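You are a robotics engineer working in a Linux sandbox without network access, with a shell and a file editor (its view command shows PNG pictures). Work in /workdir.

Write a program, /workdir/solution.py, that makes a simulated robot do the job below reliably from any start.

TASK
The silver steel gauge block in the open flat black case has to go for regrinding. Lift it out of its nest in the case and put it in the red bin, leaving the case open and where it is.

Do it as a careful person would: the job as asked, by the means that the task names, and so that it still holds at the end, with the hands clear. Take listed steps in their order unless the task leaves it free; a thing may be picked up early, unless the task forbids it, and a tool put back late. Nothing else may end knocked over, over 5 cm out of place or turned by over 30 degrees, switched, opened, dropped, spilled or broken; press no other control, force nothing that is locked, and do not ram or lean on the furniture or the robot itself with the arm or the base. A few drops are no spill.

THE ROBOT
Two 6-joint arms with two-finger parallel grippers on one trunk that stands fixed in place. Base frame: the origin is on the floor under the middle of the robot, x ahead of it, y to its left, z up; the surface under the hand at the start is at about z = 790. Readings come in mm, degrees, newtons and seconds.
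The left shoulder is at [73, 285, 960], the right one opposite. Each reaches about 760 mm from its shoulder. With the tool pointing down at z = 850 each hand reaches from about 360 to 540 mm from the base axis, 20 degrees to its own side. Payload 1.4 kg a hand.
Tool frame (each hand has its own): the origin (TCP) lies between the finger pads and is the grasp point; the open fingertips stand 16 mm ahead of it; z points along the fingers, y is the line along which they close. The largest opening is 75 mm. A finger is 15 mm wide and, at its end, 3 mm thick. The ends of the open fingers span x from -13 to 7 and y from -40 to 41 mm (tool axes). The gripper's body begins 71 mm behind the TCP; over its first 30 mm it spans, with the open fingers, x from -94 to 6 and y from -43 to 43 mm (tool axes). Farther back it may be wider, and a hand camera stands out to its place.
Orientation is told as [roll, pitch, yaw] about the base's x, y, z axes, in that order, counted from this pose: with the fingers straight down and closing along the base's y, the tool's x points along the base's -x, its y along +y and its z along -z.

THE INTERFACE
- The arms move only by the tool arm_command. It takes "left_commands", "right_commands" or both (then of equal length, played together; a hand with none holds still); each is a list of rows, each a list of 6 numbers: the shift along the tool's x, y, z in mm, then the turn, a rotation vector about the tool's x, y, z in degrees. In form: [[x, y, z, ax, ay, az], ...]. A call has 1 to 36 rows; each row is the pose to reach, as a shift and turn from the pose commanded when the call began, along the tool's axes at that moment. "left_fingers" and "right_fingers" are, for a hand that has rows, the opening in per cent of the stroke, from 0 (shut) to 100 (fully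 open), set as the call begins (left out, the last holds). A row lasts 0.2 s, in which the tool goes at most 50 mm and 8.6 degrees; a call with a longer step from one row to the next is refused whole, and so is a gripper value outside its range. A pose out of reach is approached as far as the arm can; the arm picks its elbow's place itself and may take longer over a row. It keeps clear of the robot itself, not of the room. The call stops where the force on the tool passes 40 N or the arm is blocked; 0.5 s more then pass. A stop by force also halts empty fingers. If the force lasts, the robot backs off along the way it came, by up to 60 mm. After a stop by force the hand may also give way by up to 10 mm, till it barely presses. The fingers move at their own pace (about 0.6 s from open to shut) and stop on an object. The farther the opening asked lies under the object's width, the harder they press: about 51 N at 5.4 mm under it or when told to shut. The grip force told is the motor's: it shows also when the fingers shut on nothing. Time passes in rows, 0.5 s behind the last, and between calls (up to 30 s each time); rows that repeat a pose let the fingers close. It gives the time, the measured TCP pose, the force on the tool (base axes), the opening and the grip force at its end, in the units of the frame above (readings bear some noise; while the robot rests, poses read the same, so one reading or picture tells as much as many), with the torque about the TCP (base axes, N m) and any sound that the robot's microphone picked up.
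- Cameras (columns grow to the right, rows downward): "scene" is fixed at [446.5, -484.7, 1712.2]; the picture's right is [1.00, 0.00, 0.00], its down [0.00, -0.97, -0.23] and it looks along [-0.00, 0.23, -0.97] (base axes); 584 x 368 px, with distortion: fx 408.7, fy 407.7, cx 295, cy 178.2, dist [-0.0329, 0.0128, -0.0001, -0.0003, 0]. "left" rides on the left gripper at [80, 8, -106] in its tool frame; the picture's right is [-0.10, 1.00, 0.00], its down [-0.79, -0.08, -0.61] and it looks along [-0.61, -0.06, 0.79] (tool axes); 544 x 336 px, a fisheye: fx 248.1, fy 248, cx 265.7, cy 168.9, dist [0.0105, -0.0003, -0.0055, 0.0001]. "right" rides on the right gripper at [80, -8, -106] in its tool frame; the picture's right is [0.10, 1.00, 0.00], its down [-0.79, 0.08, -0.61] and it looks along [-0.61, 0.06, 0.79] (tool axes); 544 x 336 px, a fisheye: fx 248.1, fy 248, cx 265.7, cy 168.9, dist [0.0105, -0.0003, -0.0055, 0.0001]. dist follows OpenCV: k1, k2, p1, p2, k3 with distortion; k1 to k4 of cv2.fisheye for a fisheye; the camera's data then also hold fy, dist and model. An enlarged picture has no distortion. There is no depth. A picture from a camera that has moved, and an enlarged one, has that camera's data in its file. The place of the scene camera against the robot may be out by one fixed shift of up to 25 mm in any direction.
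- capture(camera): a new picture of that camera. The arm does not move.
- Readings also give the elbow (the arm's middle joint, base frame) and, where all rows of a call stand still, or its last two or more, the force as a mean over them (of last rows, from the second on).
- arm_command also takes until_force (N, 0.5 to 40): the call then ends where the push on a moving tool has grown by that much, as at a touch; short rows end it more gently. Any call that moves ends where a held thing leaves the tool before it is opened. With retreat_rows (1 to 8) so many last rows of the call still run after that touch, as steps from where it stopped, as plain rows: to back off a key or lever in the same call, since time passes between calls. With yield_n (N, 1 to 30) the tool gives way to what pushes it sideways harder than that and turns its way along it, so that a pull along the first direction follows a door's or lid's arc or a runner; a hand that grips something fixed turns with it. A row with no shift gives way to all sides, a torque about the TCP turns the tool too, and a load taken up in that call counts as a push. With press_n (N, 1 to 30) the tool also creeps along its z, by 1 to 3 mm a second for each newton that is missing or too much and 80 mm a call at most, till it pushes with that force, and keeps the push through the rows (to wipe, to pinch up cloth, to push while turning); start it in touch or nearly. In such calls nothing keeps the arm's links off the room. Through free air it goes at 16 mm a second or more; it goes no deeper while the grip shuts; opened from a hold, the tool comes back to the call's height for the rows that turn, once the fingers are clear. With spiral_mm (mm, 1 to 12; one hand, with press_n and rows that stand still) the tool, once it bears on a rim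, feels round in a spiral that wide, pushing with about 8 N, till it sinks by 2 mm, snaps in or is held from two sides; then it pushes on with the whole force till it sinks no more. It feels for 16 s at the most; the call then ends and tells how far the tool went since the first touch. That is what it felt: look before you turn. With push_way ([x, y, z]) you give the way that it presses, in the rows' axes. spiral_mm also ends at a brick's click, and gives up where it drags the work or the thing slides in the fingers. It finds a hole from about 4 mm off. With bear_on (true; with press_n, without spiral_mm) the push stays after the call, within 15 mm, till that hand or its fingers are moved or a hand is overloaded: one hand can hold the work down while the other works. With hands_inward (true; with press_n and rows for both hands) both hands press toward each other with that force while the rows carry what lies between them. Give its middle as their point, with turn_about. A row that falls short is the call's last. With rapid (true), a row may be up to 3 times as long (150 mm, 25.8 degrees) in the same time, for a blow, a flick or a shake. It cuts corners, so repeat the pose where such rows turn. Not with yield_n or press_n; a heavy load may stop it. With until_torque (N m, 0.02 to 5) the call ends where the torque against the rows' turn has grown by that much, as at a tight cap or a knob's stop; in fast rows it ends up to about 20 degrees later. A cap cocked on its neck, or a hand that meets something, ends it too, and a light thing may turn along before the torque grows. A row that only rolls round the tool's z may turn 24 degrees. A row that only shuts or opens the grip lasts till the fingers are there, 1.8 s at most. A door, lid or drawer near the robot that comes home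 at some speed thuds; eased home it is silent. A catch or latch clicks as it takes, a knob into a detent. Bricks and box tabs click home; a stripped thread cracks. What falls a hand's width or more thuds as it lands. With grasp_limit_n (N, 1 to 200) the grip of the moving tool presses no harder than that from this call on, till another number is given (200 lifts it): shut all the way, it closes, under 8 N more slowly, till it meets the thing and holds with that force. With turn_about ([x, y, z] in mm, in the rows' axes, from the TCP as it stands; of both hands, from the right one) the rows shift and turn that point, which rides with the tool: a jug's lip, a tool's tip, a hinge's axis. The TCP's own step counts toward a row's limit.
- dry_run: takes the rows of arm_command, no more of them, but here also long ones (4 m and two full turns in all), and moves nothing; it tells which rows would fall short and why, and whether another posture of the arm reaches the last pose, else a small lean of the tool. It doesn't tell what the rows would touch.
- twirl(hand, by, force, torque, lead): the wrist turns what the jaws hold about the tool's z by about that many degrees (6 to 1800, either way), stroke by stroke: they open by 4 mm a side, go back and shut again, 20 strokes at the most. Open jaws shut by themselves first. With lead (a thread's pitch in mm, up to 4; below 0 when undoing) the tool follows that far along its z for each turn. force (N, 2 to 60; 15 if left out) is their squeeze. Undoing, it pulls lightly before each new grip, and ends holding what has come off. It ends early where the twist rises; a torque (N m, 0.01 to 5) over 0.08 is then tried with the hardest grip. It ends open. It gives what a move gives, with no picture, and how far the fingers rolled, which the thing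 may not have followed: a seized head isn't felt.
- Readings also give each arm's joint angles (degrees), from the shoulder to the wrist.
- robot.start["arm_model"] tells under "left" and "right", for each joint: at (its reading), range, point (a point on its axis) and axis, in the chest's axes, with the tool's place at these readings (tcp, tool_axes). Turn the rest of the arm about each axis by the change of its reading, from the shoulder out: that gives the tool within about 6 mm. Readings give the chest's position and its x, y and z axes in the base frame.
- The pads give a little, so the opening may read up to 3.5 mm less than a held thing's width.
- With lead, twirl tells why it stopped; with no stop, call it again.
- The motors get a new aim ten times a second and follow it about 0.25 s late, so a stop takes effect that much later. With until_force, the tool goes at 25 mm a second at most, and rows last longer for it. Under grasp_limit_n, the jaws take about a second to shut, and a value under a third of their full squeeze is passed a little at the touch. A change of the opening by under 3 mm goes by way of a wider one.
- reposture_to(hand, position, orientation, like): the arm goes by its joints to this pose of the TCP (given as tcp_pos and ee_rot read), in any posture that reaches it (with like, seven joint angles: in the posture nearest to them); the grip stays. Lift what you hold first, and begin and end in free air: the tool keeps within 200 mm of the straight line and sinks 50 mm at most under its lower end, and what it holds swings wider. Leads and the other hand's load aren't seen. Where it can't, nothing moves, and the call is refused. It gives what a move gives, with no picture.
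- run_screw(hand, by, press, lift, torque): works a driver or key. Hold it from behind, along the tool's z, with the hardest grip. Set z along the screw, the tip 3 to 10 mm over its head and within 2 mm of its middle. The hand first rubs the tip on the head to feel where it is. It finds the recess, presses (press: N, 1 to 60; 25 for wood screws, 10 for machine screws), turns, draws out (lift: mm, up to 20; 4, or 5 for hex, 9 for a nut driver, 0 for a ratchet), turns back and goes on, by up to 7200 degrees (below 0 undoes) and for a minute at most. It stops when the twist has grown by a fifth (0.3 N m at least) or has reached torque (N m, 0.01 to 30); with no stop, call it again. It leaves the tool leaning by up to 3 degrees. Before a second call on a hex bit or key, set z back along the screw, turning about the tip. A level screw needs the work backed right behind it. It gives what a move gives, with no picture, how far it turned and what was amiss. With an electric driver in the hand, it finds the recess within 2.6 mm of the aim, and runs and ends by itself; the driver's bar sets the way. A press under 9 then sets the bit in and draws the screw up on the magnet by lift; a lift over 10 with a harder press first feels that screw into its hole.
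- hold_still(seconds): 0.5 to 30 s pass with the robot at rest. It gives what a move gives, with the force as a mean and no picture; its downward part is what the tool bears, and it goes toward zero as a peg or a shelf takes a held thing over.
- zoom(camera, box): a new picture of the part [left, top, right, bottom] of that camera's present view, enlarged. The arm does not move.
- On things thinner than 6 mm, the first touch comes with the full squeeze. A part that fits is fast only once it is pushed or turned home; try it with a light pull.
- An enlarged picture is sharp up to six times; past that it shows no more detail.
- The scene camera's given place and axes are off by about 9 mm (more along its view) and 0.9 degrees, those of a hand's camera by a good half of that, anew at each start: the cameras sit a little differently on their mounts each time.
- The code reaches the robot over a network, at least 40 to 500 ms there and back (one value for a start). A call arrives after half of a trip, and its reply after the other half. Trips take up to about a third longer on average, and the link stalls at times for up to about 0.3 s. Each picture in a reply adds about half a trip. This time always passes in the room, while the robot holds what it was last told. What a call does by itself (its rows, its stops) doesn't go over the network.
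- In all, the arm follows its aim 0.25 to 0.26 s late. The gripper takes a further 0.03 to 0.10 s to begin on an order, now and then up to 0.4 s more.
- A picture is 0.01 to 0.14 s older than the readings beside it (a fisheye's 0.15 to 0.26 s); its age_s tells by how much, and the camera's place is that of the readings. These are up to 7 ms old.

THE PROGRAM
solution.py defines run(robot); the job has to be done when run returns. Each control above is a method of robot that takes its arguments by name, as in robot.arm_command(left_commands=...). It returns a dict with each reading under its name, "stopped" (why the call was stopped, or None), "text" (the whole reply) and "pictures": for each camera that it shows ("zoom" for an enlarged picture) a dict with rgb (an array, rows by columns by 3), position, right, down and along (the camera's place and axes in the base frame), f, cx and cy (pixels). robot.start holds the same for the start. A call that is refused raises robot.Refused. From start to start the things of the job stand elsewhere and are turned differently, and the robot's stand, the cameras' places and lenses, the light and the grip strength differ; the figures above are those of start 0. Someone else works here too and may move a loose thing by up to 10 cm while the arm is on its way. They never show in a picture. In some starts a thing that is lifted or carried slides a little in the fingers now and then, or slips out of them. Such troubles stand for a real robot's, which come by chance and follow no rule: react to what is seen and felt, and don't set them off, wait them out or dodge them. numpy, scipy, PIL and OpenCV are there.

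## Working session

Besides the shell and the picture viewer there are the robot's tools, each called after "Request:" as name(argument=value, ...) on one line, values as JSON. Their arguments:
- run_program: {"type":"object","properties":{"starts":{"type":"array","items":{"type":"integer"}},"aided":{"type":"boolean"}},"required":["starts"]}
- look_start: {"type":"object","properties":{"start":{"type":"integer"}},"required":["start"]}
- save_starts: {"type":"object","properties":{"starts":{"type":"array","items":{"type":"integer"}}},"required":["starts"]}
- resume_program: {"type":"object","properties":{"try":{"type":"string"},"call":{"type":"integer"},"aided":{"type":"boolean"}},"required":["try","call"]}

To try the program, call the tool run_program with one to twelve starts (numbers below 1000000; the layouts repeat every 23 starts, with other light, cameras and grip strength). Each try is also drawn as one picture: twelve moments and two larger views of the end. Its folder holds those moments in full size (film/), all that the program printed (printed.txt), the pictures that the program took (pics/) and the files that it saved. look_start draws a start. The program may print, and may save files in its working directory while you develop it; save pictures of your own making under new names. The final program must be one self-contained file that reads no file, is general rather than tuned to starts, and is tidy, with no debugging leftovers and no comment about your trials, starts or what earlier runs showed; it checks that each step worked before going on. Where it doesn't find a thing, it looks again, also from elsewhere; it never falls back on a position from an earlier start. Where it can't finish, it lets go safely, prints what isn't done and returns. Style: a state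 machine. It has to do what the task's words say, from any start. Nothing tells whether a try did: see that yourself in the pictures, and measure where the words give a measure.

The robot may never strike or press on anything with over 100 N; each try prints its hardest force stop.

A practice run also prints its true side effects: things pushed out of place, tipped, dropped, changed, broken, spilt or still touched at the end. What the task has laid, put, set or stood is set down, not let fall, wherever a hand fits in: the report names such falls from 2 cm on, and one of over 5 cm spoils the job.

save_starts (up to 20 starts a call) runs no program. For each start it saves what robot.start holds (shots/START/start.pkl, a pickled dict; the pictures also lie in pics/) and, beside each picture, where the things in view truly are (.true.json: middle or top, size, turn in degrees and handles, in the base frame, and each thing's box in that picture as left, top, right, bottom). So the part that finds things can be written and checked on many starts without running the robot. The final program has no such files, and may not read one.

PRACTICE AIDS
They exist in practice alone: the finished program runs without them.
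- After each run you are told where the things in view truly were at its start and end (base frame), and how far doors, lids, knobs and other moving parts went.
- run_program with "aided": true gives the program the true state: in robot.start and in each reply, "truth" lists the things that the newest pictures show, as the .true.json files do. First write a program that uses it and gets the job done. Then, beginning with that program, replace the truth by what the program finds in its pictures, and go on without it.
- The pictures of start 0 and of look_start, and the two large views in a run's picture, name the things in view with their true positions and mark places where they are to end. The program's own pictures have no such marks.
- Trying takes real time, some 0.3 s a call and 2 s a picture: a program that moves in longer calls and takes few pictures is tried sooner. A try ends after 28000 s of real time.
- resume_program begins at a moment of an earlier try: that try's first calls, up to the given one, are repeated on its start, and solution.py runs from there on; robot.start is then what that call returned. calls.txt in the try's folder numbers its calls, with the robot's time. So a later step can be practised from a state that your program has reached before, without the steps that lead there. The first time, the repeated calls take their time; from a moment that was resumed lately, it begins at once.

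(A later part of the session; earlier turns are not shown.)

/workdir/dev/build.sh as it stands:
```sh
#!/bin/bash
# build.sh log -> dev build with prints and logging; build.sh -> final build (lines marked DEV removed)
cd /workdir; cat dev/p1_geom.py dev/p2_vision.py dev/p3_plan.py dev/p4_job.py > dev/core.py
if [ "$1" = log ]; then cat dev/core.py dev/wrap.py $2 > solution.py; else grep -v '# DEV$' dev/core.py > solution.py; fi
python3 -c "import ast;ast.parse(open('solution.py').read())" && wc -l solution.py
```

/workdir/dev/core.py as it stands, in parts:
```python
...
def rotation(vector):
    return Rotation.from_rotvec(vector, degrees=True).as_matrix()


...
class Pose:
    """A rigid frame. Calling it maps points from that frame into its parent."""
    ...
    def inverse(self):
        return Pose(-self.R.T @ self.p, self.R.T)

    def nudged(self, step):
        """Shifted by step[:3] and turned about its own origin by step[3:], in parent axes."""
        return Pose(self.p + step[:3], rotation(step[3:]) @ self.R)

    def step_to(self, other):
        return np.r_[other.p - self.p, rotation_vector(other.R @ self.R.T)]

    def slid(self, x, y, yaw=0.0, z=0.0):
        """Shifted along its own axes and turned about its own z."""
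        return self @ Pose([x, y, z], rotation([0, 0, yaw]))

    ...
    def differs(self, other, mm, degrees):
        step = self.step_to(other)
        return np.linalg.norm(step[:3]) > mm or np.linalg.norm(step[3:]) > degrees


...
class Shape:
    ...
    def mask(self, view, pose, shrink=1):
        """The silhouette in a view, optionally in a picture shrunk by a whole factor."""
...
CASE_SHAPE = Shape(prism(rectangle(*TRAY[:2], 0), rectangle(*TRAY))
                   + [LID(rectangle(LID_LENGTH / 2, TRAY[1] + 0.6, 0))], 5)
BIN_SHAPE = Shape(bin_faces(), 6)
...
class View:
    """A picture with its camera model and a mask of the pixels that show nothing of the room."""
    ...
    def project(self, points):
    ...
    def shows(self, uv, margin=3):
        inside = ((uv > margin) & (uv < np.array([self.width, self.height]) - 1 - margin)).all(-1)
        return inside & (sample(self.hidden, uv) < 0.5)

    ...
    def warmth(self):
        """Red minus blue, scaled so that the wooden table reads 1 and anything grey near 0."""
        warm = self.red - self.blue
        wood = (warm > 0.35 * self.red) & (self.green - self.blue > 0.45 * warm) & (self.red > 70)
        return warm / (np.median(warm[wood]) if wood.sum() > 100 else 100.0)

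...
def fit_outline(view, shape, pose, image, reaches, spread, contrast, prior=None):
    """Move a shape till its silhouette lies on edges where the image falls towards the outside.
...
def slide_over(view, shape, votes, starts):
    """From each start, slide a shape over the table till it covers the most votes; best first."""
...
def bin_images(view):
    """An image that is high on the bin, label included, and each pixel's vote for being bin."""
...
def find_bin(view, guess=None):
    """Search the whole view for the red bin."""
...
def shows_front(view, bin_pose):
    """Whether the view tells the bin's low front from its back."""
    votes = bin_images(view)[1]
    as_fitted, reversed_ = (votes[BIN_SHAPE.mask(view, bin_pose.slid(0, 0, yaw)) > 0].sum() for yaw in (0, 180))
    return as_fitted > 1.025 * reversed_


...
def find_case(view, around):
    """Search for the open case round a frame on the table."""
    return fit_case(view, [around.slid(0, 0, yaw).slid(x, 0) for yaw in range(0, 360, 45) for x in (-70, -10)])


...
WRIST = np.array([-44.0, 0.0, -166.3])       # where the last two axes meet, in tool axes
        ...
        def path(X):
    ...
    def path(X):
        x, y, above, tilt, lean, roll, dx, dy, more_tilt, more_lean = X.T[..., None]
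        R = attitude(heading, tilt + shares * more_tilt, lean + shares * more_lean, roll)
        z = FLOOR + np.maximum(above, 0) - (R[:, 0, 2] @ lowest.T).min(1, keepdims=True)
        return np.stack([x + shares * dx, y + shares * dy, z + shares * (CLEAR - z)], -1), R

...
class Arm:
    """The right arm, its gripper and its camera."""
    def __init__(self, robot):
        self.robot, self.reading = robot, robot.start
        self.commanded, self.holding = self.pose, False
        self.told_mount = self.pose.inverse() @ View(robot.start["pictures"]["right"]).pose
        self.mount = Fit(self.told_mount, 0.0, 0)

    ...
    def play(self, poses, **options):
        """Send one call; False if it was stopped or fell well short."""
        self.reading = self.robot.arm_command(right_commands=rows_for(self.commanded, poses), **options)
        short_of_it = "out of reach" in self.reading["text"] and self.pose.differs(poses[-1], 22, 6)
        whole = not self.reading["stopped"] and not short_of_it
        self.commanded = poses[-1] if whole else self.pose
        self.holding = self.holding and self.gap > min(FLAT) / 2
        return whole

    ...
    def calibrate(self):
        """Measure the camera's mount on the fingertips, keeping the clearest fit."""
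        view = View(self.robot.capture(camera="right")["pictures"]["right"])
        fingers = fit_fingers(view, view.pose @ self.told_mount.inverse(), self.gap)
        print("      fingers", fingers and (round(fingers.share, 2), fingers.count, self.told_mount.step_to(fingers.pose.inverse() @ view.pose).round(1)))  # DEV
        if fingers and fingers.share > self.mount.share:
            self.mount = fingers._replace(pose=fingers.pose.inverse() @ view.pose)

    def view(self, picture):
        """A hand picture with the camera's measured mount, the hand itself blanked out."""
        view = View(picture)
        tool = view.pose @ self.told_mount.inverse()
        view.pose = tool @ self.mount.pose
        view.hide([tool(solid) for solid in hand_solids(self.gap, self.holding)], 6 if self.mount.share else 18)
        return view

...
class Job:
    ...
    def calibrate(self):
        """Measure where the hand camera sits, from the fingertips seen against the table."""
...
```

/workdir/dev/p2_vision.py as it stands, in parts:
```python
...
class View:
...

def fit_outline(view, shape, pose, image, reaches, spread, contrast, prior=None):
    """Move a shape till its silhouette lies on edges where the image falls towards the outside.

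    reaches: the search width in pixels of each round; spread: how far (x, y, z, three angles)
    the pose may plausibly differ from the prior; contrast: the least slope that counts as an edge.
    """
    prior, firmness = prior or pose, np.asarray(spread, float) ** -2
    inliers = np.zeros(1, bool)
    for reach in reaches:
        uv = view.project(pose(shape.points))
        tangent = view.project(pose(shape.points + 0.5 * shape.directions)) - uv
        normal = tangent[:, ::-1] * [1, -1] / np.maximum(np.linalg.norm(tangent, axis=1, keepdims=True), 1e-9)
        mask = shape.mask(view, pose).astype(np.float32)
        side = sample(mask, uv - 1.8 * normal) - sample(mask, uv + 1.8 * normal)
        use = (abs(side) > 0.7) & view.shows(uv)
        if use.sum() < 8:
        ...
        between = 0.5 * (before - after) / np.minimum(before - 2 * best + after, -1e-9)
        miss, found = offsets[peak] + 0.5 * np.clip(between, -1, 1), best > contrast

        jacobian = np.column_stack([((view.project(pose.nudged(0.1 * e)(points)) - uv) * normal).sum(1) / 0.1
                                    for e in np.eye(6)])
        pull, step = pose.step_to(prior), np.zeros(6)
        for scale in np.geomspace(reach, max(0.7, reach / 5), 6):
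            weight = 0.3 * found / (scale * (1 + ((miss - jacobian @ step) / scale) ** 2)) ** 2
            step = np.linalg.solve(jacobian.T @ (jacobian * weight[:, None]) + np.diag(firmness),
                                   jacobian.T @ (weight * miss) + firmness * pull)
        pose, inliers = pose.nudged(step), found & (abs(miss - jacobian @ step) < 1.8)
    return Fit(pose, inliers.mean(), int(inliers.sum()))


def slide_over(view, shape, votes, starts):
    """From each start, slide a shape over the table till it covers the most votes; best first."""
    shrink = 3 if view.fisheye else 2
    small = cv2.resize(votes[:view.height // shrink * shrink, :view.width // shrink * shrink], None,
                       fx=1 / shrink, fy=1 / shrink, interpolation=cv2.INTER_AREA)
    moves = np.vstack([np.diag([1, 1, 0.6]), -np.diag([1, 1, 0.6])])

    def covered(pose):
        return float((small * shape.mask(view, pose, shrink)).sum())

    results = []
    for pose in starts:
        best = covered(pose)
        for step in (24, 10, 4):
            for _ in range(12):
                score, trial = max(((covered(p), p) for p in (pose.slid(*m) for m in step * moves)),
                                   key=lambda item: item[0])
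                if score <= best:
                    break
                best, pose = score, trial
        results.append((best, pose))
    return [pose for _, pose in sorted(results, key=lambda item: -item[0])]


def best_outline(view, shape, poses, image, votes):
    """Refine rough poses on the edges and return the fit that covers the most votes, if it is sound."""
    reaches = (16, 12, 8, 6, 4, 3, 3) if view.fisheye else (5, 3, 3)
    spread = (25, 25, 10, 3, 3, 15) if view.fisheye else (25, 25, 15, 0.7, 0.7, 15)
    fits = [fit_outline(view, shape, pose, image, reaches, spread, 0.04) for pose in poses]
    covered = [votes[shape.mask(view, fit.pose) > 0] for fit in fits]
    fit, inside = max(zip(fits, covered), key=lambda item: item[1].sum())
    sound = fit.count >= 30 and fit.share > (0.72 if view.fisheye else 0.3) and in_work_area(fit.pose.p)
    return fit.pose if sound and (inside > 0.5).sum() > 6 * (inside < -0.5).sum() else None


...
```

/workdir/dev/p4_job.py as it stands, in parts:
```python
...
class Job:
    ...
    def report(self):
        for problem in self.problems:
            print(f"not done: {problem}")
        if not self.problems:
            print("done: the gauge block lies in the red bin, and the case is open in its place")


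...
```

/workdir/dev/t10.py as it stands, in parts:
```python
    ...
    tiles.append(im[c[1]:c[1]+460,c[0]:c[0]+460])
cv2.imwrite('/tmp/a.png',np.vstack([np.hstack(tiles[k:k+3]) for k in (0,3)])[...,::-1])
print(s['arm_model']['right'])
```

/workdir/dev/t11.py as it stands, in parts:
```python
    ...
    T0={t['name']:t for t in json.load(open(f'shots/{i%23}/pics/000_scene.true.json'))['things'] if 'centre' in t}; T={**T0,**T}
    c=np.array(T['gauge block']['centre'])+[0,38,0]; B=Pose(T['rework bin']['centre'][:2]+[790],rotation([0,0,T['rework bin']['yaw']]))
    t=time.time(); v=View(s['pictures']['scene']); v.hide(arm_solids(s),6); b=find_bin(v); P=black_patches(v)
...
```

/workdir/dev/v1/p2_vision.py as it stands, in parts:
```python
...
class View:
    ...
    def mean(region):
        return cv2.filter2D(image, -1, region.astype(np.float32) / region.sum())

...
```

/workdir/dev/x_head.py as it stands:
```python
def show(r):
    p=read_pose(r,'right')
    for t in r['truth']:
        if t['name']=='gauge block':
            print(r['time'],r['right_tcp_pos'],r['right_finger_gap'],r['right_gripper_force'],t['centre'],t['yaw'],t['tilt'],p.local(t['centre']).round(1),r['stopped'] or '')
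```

```bash
cd /workdir && cat > dev/lib.py <<'E'
import sys,pickle,glob,time,json; sys.path.insert(0,'dev')
from core import *
import core
np.set_printoptions(suppress=True,precision=1,linewidth=220,legacy='1.25')
class Rb:
    def capture(s,camera): return s.rep
def replay(run):
    """yield (index, kind, args, reply, arm) with arm state (reading, calibrated mount, holding) as in the run"""
    L=pickle.load(open(f'runs/{run}/log.pkl','rb')); r=Rb(); r.start=L[0][2]; a=Arm(r)
    for i,(n,k,rep) in enumerate(L):
        if n=='arm_command':
            a.reading=rep; a.holding=5<a.gap<35 and rep['right_gripper_force']>20
        if n=='capture' and k['camera']=='right' and a.mount.share<0.95 and a.gap>70:
            r.rep=rep; a.calibrate()
        yield i,n,k,rep,a
def draw(view,pic,items):
    im=np.array(pic['rgb']).copy()
    for shape,pose,col in items:
        if pose is None: continue
        cs,_=cv2.findContours(shape.mask(view,pose),cv2.RETR_LIST,cv2.CHAIN_APPROX_NONE); cv2.drawContours(im,cs,-1,col,1)
    return im
def sheet(tiles,cols,w=544,h=336):
    tiles=[cv2.resize(t,(w,h),interpolation=cv2.INTER_AREA) for t in tiles]; tiles+=[0*tiles[0]]*(-len(tiles)%cols)
    cv2.imwrite('/tmp/a.png',np.vstack([np.hstack(tiles[k:k+cols]) for k in range(0,len(tiles),cols)])[...,::-1])
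E
cat > dev/t12.py <<'E'
from lib import *
tiles=[]
for i,n,k,rep,a in replay('018_start12'):
    if n=='capture' and k['camera']=='right' and 5<i<28:
        pic=rep['pictures']['right']; v=a.view(pic); image,votes=bin_images(v)
        B=Pose([567,-323,790],rotation([0,0,136]))
        p=slide_over(v,BIN_SHAPE,votes,[B])[0]
        f=fit_outline(v,BIN_SHAPE,p,image,(16,12,8,6,4,3,3),(25,25,10,3,3,15),0.04)
        g=fit_outline(v,BIN_SHAPE,f.pose,image,(24,16,12,8,6,4,3,3),(25,25,10,3,3,15),0.04)
        print(i,B.step_to(p),B.step_to(f.pose),round(f.share,2),f.count,B.step_to(g.pose),round(g.share,2),g.count,find_bin(v,B) is not None)
        tiles.append(draw(v,pic,[(BIN_SHAPE,p,(0,0,255)),(BIN_SHAPE,f.pose,(0,255,0))]))
sheet(tiles[:6],3,480,296)
E
python3 dev/t12.py
```

```text
      fingers (0.98, 112, array([ 4.5, -2.4,  3.1, -0.2, -0.1,  0.1]))
7 [-33.5  23.1   0.    0.    0.   -8.4] [-35.2  10.5  -1.2  -1.4   2.2  -1.4] 0.46 71 [-50.   13.9 -31.8  -1.8   9.   -1.1] 0.89 133 False
11 [-99.7  -5.2   0.    0.    0.  -16.8] [-95.3  -4.8   0.1  -1.1  -0.7 -11.1] 0.33 33 [-96.2  -6.7   2.5  -1.5  -0.6 -11.1] 0.32 31 False
15 [-54.2  27.3   0.    0.    0.    0. ] [-63.8  25.3  -5.8  -1.8   2.6   3. ] 0.61 90 [-64.4  25.2  -5.9  -1.8   3.1   2.8] 0.61 89 False
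17 [23.9 10.3  0.   0.   0.   2.4] [10.8 10.7 14.5  0.6  1.6  0.7] 0.94 170 [10.5 10.8 14.7  0.8  1.9  0.7] 0.94 169 True
19 [-34.2  17.5   0.    0.    0.   -8.4] [-33.1  24.5  -8.9   2.    0.5  -5. ] 0.31 43 [-36.5  22.5 -15.1   1.4   1.5  -4.3] 0.37 52 False
21 [-44.  -16.1   0.    0.    0.    8.4] [-50.3 -15.3  -7.   -1.7   0.7   8.4] 0.56 45 [-42.  -16.3 -12.   -1.9   1.8   6.7] 0.67 56 False
23 [-17.5  30.8   0.    0.    0.    0. ] [-17.5  32.9  -4.3   2.8   5.1  -0.1] 1.0 108 [-18.   33.6  -4.1   3.2   5.6  -0.1] 1.0 104 True
25 [-17.3  16.7   0.    0.    0.   -2.4] [-23.2  10.2 -12.2   0.3   6.1   0. ] 0.93 182 [-23.4  10.5 -12.3   0.9   6.7   0.2] 0.94 183 True
27 [-40.9  -7.8   0.    0.    0.    2.4] [-32.9 -12.4  -7.7  -1.7   1.3   7.4] 0.62 50 [-24.2 -12.4 -12.5  -1.5   2.9   5.1] 0.73 61 False
```

View /tmp/a.png

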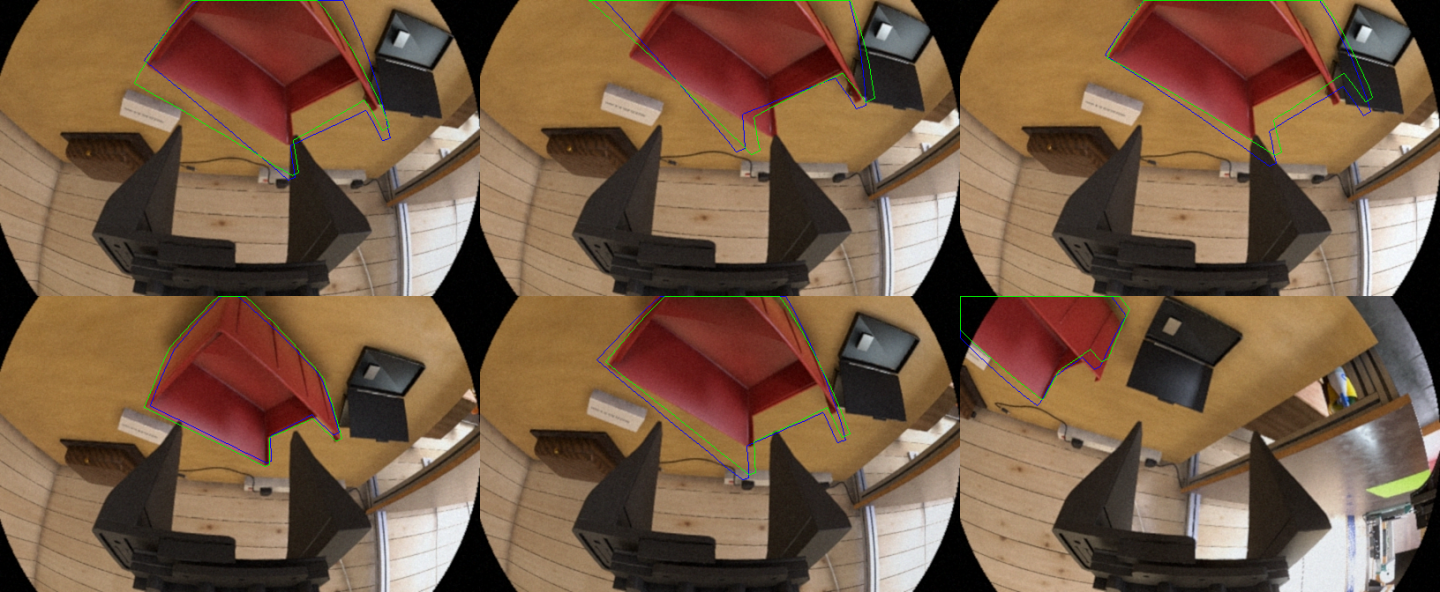

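```bash
cd /workdir && cat > dev/mkset.py <<'E'
# collect high hand views with reference poses of bin and case (best of many fits)
from lib import *
import io,contextlib,os
S=pickle.load(open('dev/set.pkl','rb')) if os.path.exists('dev/set.pkl') else {}
rng=np.random.default_rng(0)
def ref(v,shape,P,image,votes):
    best=None
    for z in (0,-25,25):
      for t in ((0,0),(0,5),(0,-5),(5,0),(-5,0)):
        p=slide_over(v,shape,votes,[P.nudged(np.r_[0,0,z,t,0])])[0]
        for _ in range(2): f=fit_outline(v,shape,p,image,(24,16,12,8,6,4,3,3),(25,25,15,4,4,15),0.04); p=f.pose
        if best is None or f.count*f.share>best.count*best.share: best=f
        if best.share>.93 and best.count>70: return best
    return best
for run in sys.argv[1:]:
    run=os.path.basename(run); T={}; last=None
    with contextlib.redirect_stdout(io.StringIO()): steps=[(i,n,k,rep,a.view(rep['pictures']['right']) if n=='capture' and k['camera']=='right' else None,a.pose,a.mount) for i,n,k,rep,a in replay(run)]
    n0=int(run.split('start')[1]); T={t['name']:t for t in json.load(open(f'shots/{n0%23}/pics/000_scene.true.json'))['things'] if 'centre' in t}
    T.update({t['name']:t for t in steps[0][3].get('truth',[]) if 'centre' in t})
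    B=Pose(T['rework bin']['centre'][:2]+[790],rotation([0,0,T['rework bin']['yaw']])); C=Pose(np.r_[np.array(T['gauge block']['centre'][:2])+[0,38],790]); seen=[]
    for i,n,k,rep,v,pose,mount in steps:
        if v is None or pose.p[2]<955 or not mount.share or (run,i) in S or any(not pose.differs(p,20,5) for p in seen): continue
        seen.append(pose); image,votes=bin_images(v)
        vis=lambda sh,P: v.shows(v.project(P(sh.corners))).mean()
        b=ref(v,BIN_SHAPE,B,image,votes) if vis(BIN_SHAPE,B)>.45 else None
        c=ref(v,CASE_SHAPE,C,-v.red/128,(np.clip(5*(0.45-v.warmth()),-1,1)*(1-v.hidden)).astype(np.float32)) if vis(CASE_SHAPE,C)>.7 else None
        S[run,i]=dict(pic=rep['pictures']['right'],pose=v.pose,hidden=v.hidden>0,tool=pose,B=B,C=C,b=b,c=c,vb=vis(BIN_SHAPE,B),vc=vis(CASE_SHAPE,C))
        print(run,i,b and (round(S[run,i]['vb'],2),B.step_to(b.pose),round(b.share,2),b.count),c and (C.step_to(c.pose),round(c.share,2),c.count))
pickle.dump(S,open('dev/set.pkl','wb'))
E
cd /workdir && time python3 dev/mkset.py runs/007* runs/008* runs/018* 2>&1 | sed 's/array//g' | cut -c1-190
```

```text
007_start0 4 (1.0, ([  0.5, -19. ,   1.3,  -4.5,   0.1,  -0. ]), 0.98, 175) (([ -1.2, -15.4, -22.1,  -4. ,  -1.1,   0.3]), 0.86, 113)
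007_start0 6 None None
007_start0 10 (0.61, ([ 1.9, -9.9,  7.4, -0.6, -4. ,  1.3]), 0.76, 142) (([  0.1,  -7.8, -14.3,  -3.3,  -2. ,   0.4]), 0.83, 108)
007_start0 15 (0.67, ([ 5.8, -5.8,  5.5, -1.8, -4.2,  2. ]), 0.81, 162) None
007_start0 20 None (([11.6,  4.7,  1.6, -1.1, -3.6,  0.4]), 0.93, 113)
007_start0 25 None None
007_start0 47 (1.0, ([ 1.6, -6.8, 11.4,  0.4, -2.8,  1.5]), 0.84, 227) (([  2.7,  -7.9, -14.2,  -3.2,  -2.3,   0.3]), 0.82, 107)
007_start0 49 None None
007_start0 61 (0.56, ([  3.6, -12. ,   2.8,  -2.8,  -1.9,   0.8]), 0.99, 113) None
007_start1 3 (1.0, ([ 6.7,  0.4,  6.6,  0.1, -1.1,  1.1]), 1.0, 170) None
007_start1 5 (0.56, ([10.5, 13.3, -6.6,  2. , -2.4,  1.6]), 0.99, 147) (([ 3.6, 13.4,  3.5,  2.7, -3.7,  1.3]), 0.94, 106)
007_start1 10 (0.56, ([11.5,  9.3, -4. ,  1.3, -3.1,  3.1]), 0.95, 91) None
007_start1 32 (1.0, ([ 7.4,  2.3,  4.9,  0.9, -1. ,  1.8]), 0.98, 162) (([ 0.7,  3.8,  8. ,  0.2, -1.9,  1.2]), 0.78, 81)
007_start1 34 None None
007_start1 46 (0.78, ([ 7.4, -1.4,  6.2, -0. , -1.4,  1. ]), 0.96, 110) None
007_start5 4 (0.94, ([ 4. ,  3.9, -1.1,  0.8, -0.4,  0.6]), 0.89, 153) (([-0.4,  3.2,  3.1,  0.1, -1.3,  0. ]), 0.81, 101)
007_start5 6 (0.72, ([  7.1,  11.3, -11.9,   3.1,  -2.7,   1.2]), 0.99, 165) (([ 2.4,  9.9, -3.3,  2.9, -3.4,  1.5]), 0.85, 127)
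007_start5 11 (0.67, ([ 8.2,  7. , -8.7,  2.7, -3.3,  2.1]), 0.99, 171) None
007_start5 39 None None
007_start5 51 (0.56, ([ 3.7,  0.9, -0.2,  0.2,  0.1,  0.2]), 0.95, 104) None
008_start10 4 (1.0, ([-12.9,   0.4,  -4.8,  -0. ,   3.6,  -1.2]), 0.98, 168) (([ -5.7,   3.1, -15. ,  -0.9,   2.8,  -1.1]), 0.87, 113)
008_start10 6 None (([-4.6, -7.2, -9.8, -2. ,  2. , -1. ]), 0.95, 107)
008_start10 11 None None
008_start10 33 (1.0, ([-11.7,   4.7,  -5.7,   0.8,   3.5,  -0.9]), 0.88, 142) None
008_start10 47 (0.61, ([-9.5,  3.1, -1.7, -0.4,  2.7, -0.5]), 0.95, 93) (([ -5.5,   5.6, -11.1,  -0.8,   2.7,  -0.6]), 0.84, 108)
008_start2 3 (0.89, ([-23. ,   9.1, -11.8,   0.6,   6.9,   2.5]), 0.96, 179) (([-31.8,  13.9, -18.6,   0. ,   5.9,   1.7]), 0.84, 109)
008_start2 5 None (([-13.5,  -8.8, -14.9,  -1.3,   4.2,   2.5]), 0.95, 131)
008_start2 10 None (([-10.6, -14.9, -14. ,  -1.6,   5.4,   2.1]), 0.93, 82)
008_start2 41 (0.67, ([-2.3, -0.7, -6.3, -5.2,  3.4,  0.1]), 0.88, 156) (([-11.2,   7.1,  -7.9,  -0.4,   3.8,   1.7]), 0.85, 111)
008_start2 43 None None
008_start2 56 (0.61, ([-18.7,   5.3,  -6.2,  -0.3,   6.4,   1. ]), 0.98, 107) (([-25.7,   9.6, -13.3,   0.2,   5.8,   1.6]), 0.81, 91)
008_start3 3 (0.89, ([-7.7, -2.5, -4.1, -0.8,  2.3,  1.1]), 0.93, 138) (([ -4.6,  -1.8, -10.2,  -0.8,   1.5,  -0. ]), 0.69, 90)
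008_start3 5 (0.5, ([-4.9, -3.1, -1.9, -0.5,  2.4,  1.2]), 1.0, 82) (([-1.8, -1. , -8. , -0.4, -0.2, -0.1]), 0.93, 112)
008_start3 10 None None
008_start3 38 (1.0, ([-7.2, -2.5, -3.7, -0.9,  1.8,  0.8]), 0.96, 238) (([-4.4, -3.2, -8.5, -1.5,  1.2, -0.5]), 0.91, 105)
008_start3 40 (0.56, ([-4. , -2.9, -4.2, -0.7,  1.7,  0.1]), 1.0, 88) None
008_start3 53 (0.78, ([-4.8, -2.2, -4. ,  0.1,  2.1,  0.9]), 0.92, 105) (([ 59.6, 112.5, -49.2,  -7.1,   4.6,  -4.3]), 0.55, 51)
008_start4 4 (0.78, ([-11.2,  -9.4,  -5.7,  -2.4,   2.2,   2. ]), 0.99, 136) (([-19. ,  -5.3, -22.3,  -3.4,   0.8,   1.3]), 0.85, 111)
008_start4 6 None (([ 1.4, -3.4, -5. , -2.6, -1.9,  1.6]), 0.94, 110)
008_start4 11 None (([ 3.3, -5.1, -2.6, -2.2, -0.5,  1.6]), 0.96, 88)
008_start4 26 (0.5, ([  5.9, -11.4,   7.4,  -1.5,   0.6,   2.6]), 0.95, 71) (([-0. , -6.6, -6.7, -3. , -0.5,  1.4]), 0.95, 105)
008_start4 31 None None
008_start4 59 (0.94, ([-17.8,  -2.8,  -7.5,  -1.5,   2.7,   2.3]), 0.96, 181) None
008_start4 61 None (([-14.8,  -1.1, -17.5,  -3.2,   1. ,   1.9]), 0.83, 108)
008_start4 73 None (([-13.7,  -5.3, -16.5,  -3.3,   0.6,   1.5]), 0.82, 107)
008_start6 4 (0.89, ([ 7. , -6.2,  5.7, -0.4, -1.1, -0.1]), 0.97, 155) (([ 9.4, -4. , -0.1, -0.9, -1.2, -0.5]), 0.77, 75)
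008_start6 6 (0.56, ([ 9.1,  8.4, -2.6,  1.7, -3.3, -0.1]), 0.99, 104) (([ 9.8,  9.8,  4.2,  2.1, -3.9,  0. ]), 0.95, 125)
008_start6 11 (0.5, ([ 3. ,  8.3,  1.5,  0.9, -2.5, -0.6]), 1.0, 90) None
008_start6 34 (0.67, ([ 9. ,  5. , -2.5,  1.7, -3.4, -0.4]), 0.96, 113) (([11.9,  8. ,  3.7,  2.3, -4.4, -0.2]), 0.92, 123)
008_start6 40 (1.0, ([ 9.3, -2.3,  4.2,  0.1, -2.1,  0.1]), 0.99, 171) (([12.7,  2.2,  2. , -0.4, -3.4, -0.9]), 0.81, 105)
008_start6 42 (0.56, ([ 8.4,  8.5, -4.1,  1.7, -2.7, -0.2]), 0.99, 109) (([ 9.8, 10.8,  2.9,  2. , -3.8,  0.1]), 0.93, 115)
008_start6 47 None (([10.1, 11.3,  4.6,  1.6, -3.6, -0.1]), 0.92, 132)
008_start6 51 (0.67, ([ 8.3,  8.9, -4.6,  2.1, -3. , -0. ]), 0.96, 118) None
008_start7 4 (0.94, ([ 13.9, -18.1,   6.6,  -1.6,  -2.9,   0.4]), 0.99, 149) (([ 19. , -19.4,  -1.2,  -3.6,  -3.8,  -1.1]), 0.85, 110)
008_start7 6 None (([19.7, 11.8, 10. ,  2. , -8. , -0. ]), 0.92, 132)
008_start7 11 None None
008_start7 26 None (([20.5,  7.1,  9.7,  1.2, -5.9, -0.6]), 0.97, 115)
008_start7 31 None None
008_start7 53 (0.94, ([ 14.5, -16.5,   6.9,  -1.7,  -2.9,   0. ]), 1.0, 163) (([ 20.5, -16.2,   0.4,  -3. ,  -4.1,  -1. ]), 0.82, 103)
008_start7 55 None None
008_start7 67 (0.83, ([ 14. , -15.9,   6.5,  -1.8,  -3.8,   0. ]), 0.98, 128) None
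008_start8 4 (0.78, ([-1.1,  1.6, -0.3,  1.3, -0.1, -0.2]), 0.97, 154) (([ 6. ,  4. , -0.1, -0.2, -1.2, -1.1]), 0.83, 105)
008_start8 6 None (([ 1.9,  6. , -2.5,  1.5, -1.8,  0.1]), 0.94, 137)
008_start8 11 None None
008_start8 33 (1.0, ([ 5.2,  4.6, -5.6,  2.4, -4.1, -0. ]), 0.91, 216) (([ 7.5, -0.4,  0. , -0.5, -0.8, -0.6]), 0.84, 109)
008_start8 35 None (([  4.9,  78.1, -19.5,  -9. ,   0.9, -42.8]), 0.55, 56)
008_start8 42 (0.72, ([-0.5,  0.5, -0.7,  1. , -0.2, -0.5]), 0.94, 102) (([ 6.2, -0.6, -0.7, -0.2, -1.2, -0.8]), 0.82, 107)
008_start9 3 (0.83, ([ -2.9, -12.6,  -3.7,  -2.8,   1.1,   1.8]), 0.97, 111) None
008_start9 5 None (([ 6. , -0.8, -2.7, -2.2, -2.8,  1.4]), 0.92, 107)
008_start9 10 None None
008_start9 25 None (([ 5.9, -1.1, -2.7, -1.8, -2.7,  1.6]), 0.99, 111)
008_start9 30 None None
008_start9 52 (1.0, ([  0.3, -10.5,   0.4,  -2.3,   1.3,   2.1]), 0.99, 155) (([ -8.6,  -3. , -21.6,  -3.5,  -0.5,   1.4]), 0.79, 88)
008_start9 54 None None
008_start9 66 (0.78, ([  1.5, -11. ,   0.6,  -3.3,   0.2,   1.5]), 0.98, 107) None
018_start11 4 (0.67, ([ 4.9, -5.1,  2. , -1.1, -1.5,  1.9]), 0.94, 175) (([-1.1, -1. , -2.3, -2. , -1.3,  2.2]), 0.87, 113)
018_start11 6 (0.83, ([ 1.8,  0. ,  1.4, -0.5, -1.8,  2.6]), 0.92, 188) (([-4.2,  5.3, -0.5, -1.5, -2.5,  1.7]), 0.96, 92)
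018_start11 8 (0.56, ([20.1,  1.4, -2.1,  0.1, -1.8,  2.3]), 0.99, 75) (([ 7.9,  8.1,  1.7,  0.5, -3.1,  2.8]), 0.96, 137)
018_start11 14 None None
018_start11 28 (0.56, ([18.5, -1.5, -2.7,  0.1, -1.9,  2. ]), 0.99, 80) (([ 7.8,  4.4,  0.6, -0.1, -2.9,  2.1]), 0.94, 119)
018_start11 32 None None
018_start11 54 None None
018_start11 70 (0.72, ([ 4.5, -3.3,  0.1, -0.6, -1.6,  1.7]), 0.94, 111) (([-1.9,  1.5, -1.6, -0.5, -2.2,  2.2]), 0.83, 108)
018_start11 73 None (([ 9.3,  7.1,  1.8,  0. , -2.6,  2.3]), 0.95, 138)
018_start12 5 (0.89, ([-28.5,  11.5, -20. ,   0.6,   6.8,  -0.1]), 0.93, 151) (([-27.9,  13.4, -13.4,   1.3,   7.2,   0.3]), 0.92, 119)
018_start12 7 (0.72, ([-55.8,  15.4, -27.5,  -0.9,  11.5,  -1.7]), 0.88, 159) (([-50.1,  17.6, -21.2,   2. ,  10.3,  -0.4]), 0.79, 84)
018_start12 19 (0.78, ([-50.9,  13.4, -32.5,   2.2,  10.3,   0.9]), 0.94, 181) (([-49.9,  16.1, -22.3,   1.6,  11. ,   0.3]), 0.88, 112)
018_start12 21 (0.56, ([-20.6, -17.4, -24.4,  -2.3,   4.3,   2.3]), 0.98, 88) (([-25.1, -13.9, -27.5,  -1.5,   6.5,   0.6]), 0.96, 140)
018_start12 23 (0.78, ([-18. ,  33.6,  -4. ,   3.3,   5.6,  -0.1]), 1.0, 103) None
018_start12 25 (0.94, ([-23.4,  10.5, -12.4,   1. ,   6.7,   0.2]), 0.93, 181) (([-21.7,  12.8,  -5.4,   1.3,   6.9,   0.1]), 0.91, 118)
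018_start12 27 (0.56, ([-14.7, -12.4, -17.3,  -1.6,   4.9,   2.4]), 0.98, 85) (([-19.6,  -9.2, -17.8,  -0.9,   7.8,   1. ]), 0.95, 122)
018_start12 29 (0.56, ([-13.2, -13.8, -16.8,  -1.8,   4.4,   1.9]), 0.98, 96) (([-17.1, -10.5, -17.4,  -1. ,   6.8,   0.5]), 0.96, 137)
018_start12 33 (0.56, ([ -8. , -16.4, -15. ,  -2.2,   5.1,   1.6]), 0.97, 84) None
018_start12 59 (0.56, ([-10.1,   2.7,  -9.9,   3.2,   7. ,   1.6]), 0.96, 79) (([ 69.2, 108.7,  31.5,  -3.7,  -6.8,  16.5]), 0.37, 45)
018_start12 73 None None
018_start23 6 (0.78, ([11. , -7.5,  6.3, -1.2, -2. ,  1. ]), 1.0, 135) (([ 7. , -7.3, -5.1, -3.9, -3.1, -0.3]), 0.86, 113)
018_start23 8 (1.0, ([ -0.3, -18.2,   0.3,  -4.2,   0.6,   0.3]), 0.97, 175) (([ -2.6, -15.3, -20.7,  -4.2,  -0.9,   0.2]), 0.85, 103)
018_start23 10 None (([10.1,  6.1,  1.5, -0.5, -3.7,  0.8]), 0.91, 120)
018_start23 12 None (([11.5,  7.6,  2.3, -0.6, -4. ,  0.9]), 0.92, 130)
018_start23 16 None None
018_start23 34 None None
018_start23 55 None None
018_start23 67 (0.94, ([-1.6, -0.1, 17.2,  1.6,  1.3,  1. ]), 0.86, 209) (([  1.2,   2. , -13.5,  -3.8,  -2.1,   0.1]), 0.86, 112)
018_start23 86 (0.78, ([  2.5, -11.1,   1.8,  -2. ,  -1.5,   1.5]), 0.97, 114) None
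real	0m32.131s
user	0m31.419s
sys	0m0.566s
```

```bash
cd /workdir && cat > dev/t13.py <<'E'
# robustness of find_bin / find_case to reading errors (rotation about the wrist on top of a levelled view)
from lib import *
S=pickle.load(open('dev/set.pkl','rb')); rng=np.random.default_rng(1); what=sys.argv[1]; N=int(sys.argv[2]); res=Counter(); t0=time.time()
for key,e in S.items():
    f=e['b' if what=='bin' else 'c']; T=e['B' if what=='bin' else 'C']
    if not f or f.share<(0.88 if what=='bin' else 0.9) or (what=='bin' and e['vb']<0.75): continue
    out=[]
    for k in range(N):
        v=View(e['pic']); v.hidden=e['hidden'].astype(np.float32)
        true_cam=T@f.pose.inverse()@e['pose']; wrist=(T@f.pose.inverse()@e['tool'])(WRIST)
        err=np.r_[rng.normal(0,6,3),rng.normal(0,[3,5,2])]; W=Pose(wrist); E=W.nudged(err)@W.inverse()
        v.pose=E@true_cam; want=E@T
        if what=='bin': got=find_bin(v,T.slid(*rng.normal(0,15,2)))
        else: got=find_case(v,T.slid(*rng.normal([55,0],20)))
        if got is None: r='none'
        else:
            d=want.step_to(got); flip=what=='bin' and abs(abs(d[5])-180)<8
            if flip: d=want.step_to(got.slid(0,0,180))
            r='ok' if np.linalg.norm(d[:3])<9 and np.linalg.norm(d[3:])<4 else 'WRONG'
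            if r=='ok' and flip: r='FLIP' if shows_front(v,got) else 'flip-unknown'
        res[r]+=1
        if r!='ok': out.append((r,err[3:].round(),d.round() if got else ''))
    if out and len(sys.argv)>3: print(key,out)
print(what,dict(res),'%.2fs each'%((time.time()-t0)/sum(res.values())))
E
(python3 dev/t13.py bin 5 & python3 dev/t13.py case 4; wait)
```

```text
case {'ok': 105, 'WRONG': 12, 'none': 3} 0.15s each
bin {'ok': 132, 'none': 8, 'WRONG': 10} 0.13s each
```

```bash
cd /workdir && python3 - <<'E'
p='dev/p2_vision.py'; s=open(p).read()
s=s.replace('''def fit_outline(view, shape, pose, image, reaches, spread, contrast, prior=None):
    """Move a shape till its silhouette lies on edges where the image falls towards the outside.

    reaches: the search width in pixels of each round; spread: how far (x, y, z, three angles)
    the pose may plausibly differ from the prior; contrast: the least slope that counts as an edge.
    """
    prior, firmness = prior or pose, np.asarray(spread, float) ** -2
''','''def fit_outline(view, shape, pose, image, reaches, spread, contrast, prior=None, pivot=0.0):
    """Move a shape till its silhouette lies on edges where the image falls towards the outside.

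    reaches: the search width in pixels of each round; contrast: the least slope that counts as an edge;
    spread: how far the pose may plausibly be shifted from the prior, and turned about a point pivot mm over it.
    """
    prior = prior or pose
    at_pivot = np.eye(6)
    at_pivot[:3, 3:] = np.radians(np.cross(np.eye(3), pivot * prior.R[:, 2])).T
    firmness = at_pivot.T @ np.diag(np.asarray(spread, float) ** -2) @ at_pivot
''')
s=s.replace('''jacobian.T @ (jacobian * weight[:, None]) + np.diag(firmness),
                                   jacobian.T @ (weight * miss) + firmness * pull)''','''jacobian.T @ (jacobian * weight[:, None]) + firmness,
                                   jacobian.T @ (weight * miss) + firmness @ pull)''')
s=s.replace('''    moves = np.vstack([np.diag([1, 1, 0.6]), -np.diag([1, 1, 0.6])])
''','''    flat, free = np.diag([1, 1, 0, 0, 0, 0.6])[[0, 1, 5]], np.diag([1, 1, 1, 0.3, 0.3, 0.6])
''')
s=s.replace('''        for step in (24, 10, 4):
            for _ in range(12):
                score, trial = max(((covered(p), p) for p in (pose.slid(*m) for m in step * moves)),
                                   key=lambda item: item[0])
''','''        for moves in (24 * flat, 10 * free, 4 * free) if view.fisheye else (24 * flat, 10 * flat, 4 * flat):
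            for _ in range(14):
                score, trial = max(((covered(p), p) for p in map(pose.nudged, np.vstack([moves, -moves]))),
                                   key=lambda item: item[0])
''')
s=s.replace('''    spread = (25, 25, 10, 3, 3, 15) if view.fisheye else (25, 25, 15, 0.7, 0.7, 15)
''','''    spread = (25, 25, 20, 6, 6, 15) if view.fisheye else (25, 25, 15, 0.7, 0.7, 15)
''')
open(p,'w').write(s)
E
dev/build.sh log; (python3 dev/t13.py bin 5 v | sed 's/array//g' & python3 dev/t13.py case 4 v| sed 's/array//g'; wait)
```

```text
1231 solution.py
case {'ok': 120} 0.32s each
('008_start3', 53) [('WRONG', ([-5., -3.,  3.]), ([ 4., -0., -0.,  6., -4.,  6.])), ('WRONG', ([-5.,  1.,  0.]), ([ 4., -1., -1.,  7., -4.,  6.]))]
('018_start12', 23) [('WRONG', ([  2., -13.,  -2.]), ([-45.,  -2., -21., -22.,  -1.,  85.]))]
bin {'ok': 147, 'WRONG': 3} 0.26s each
```

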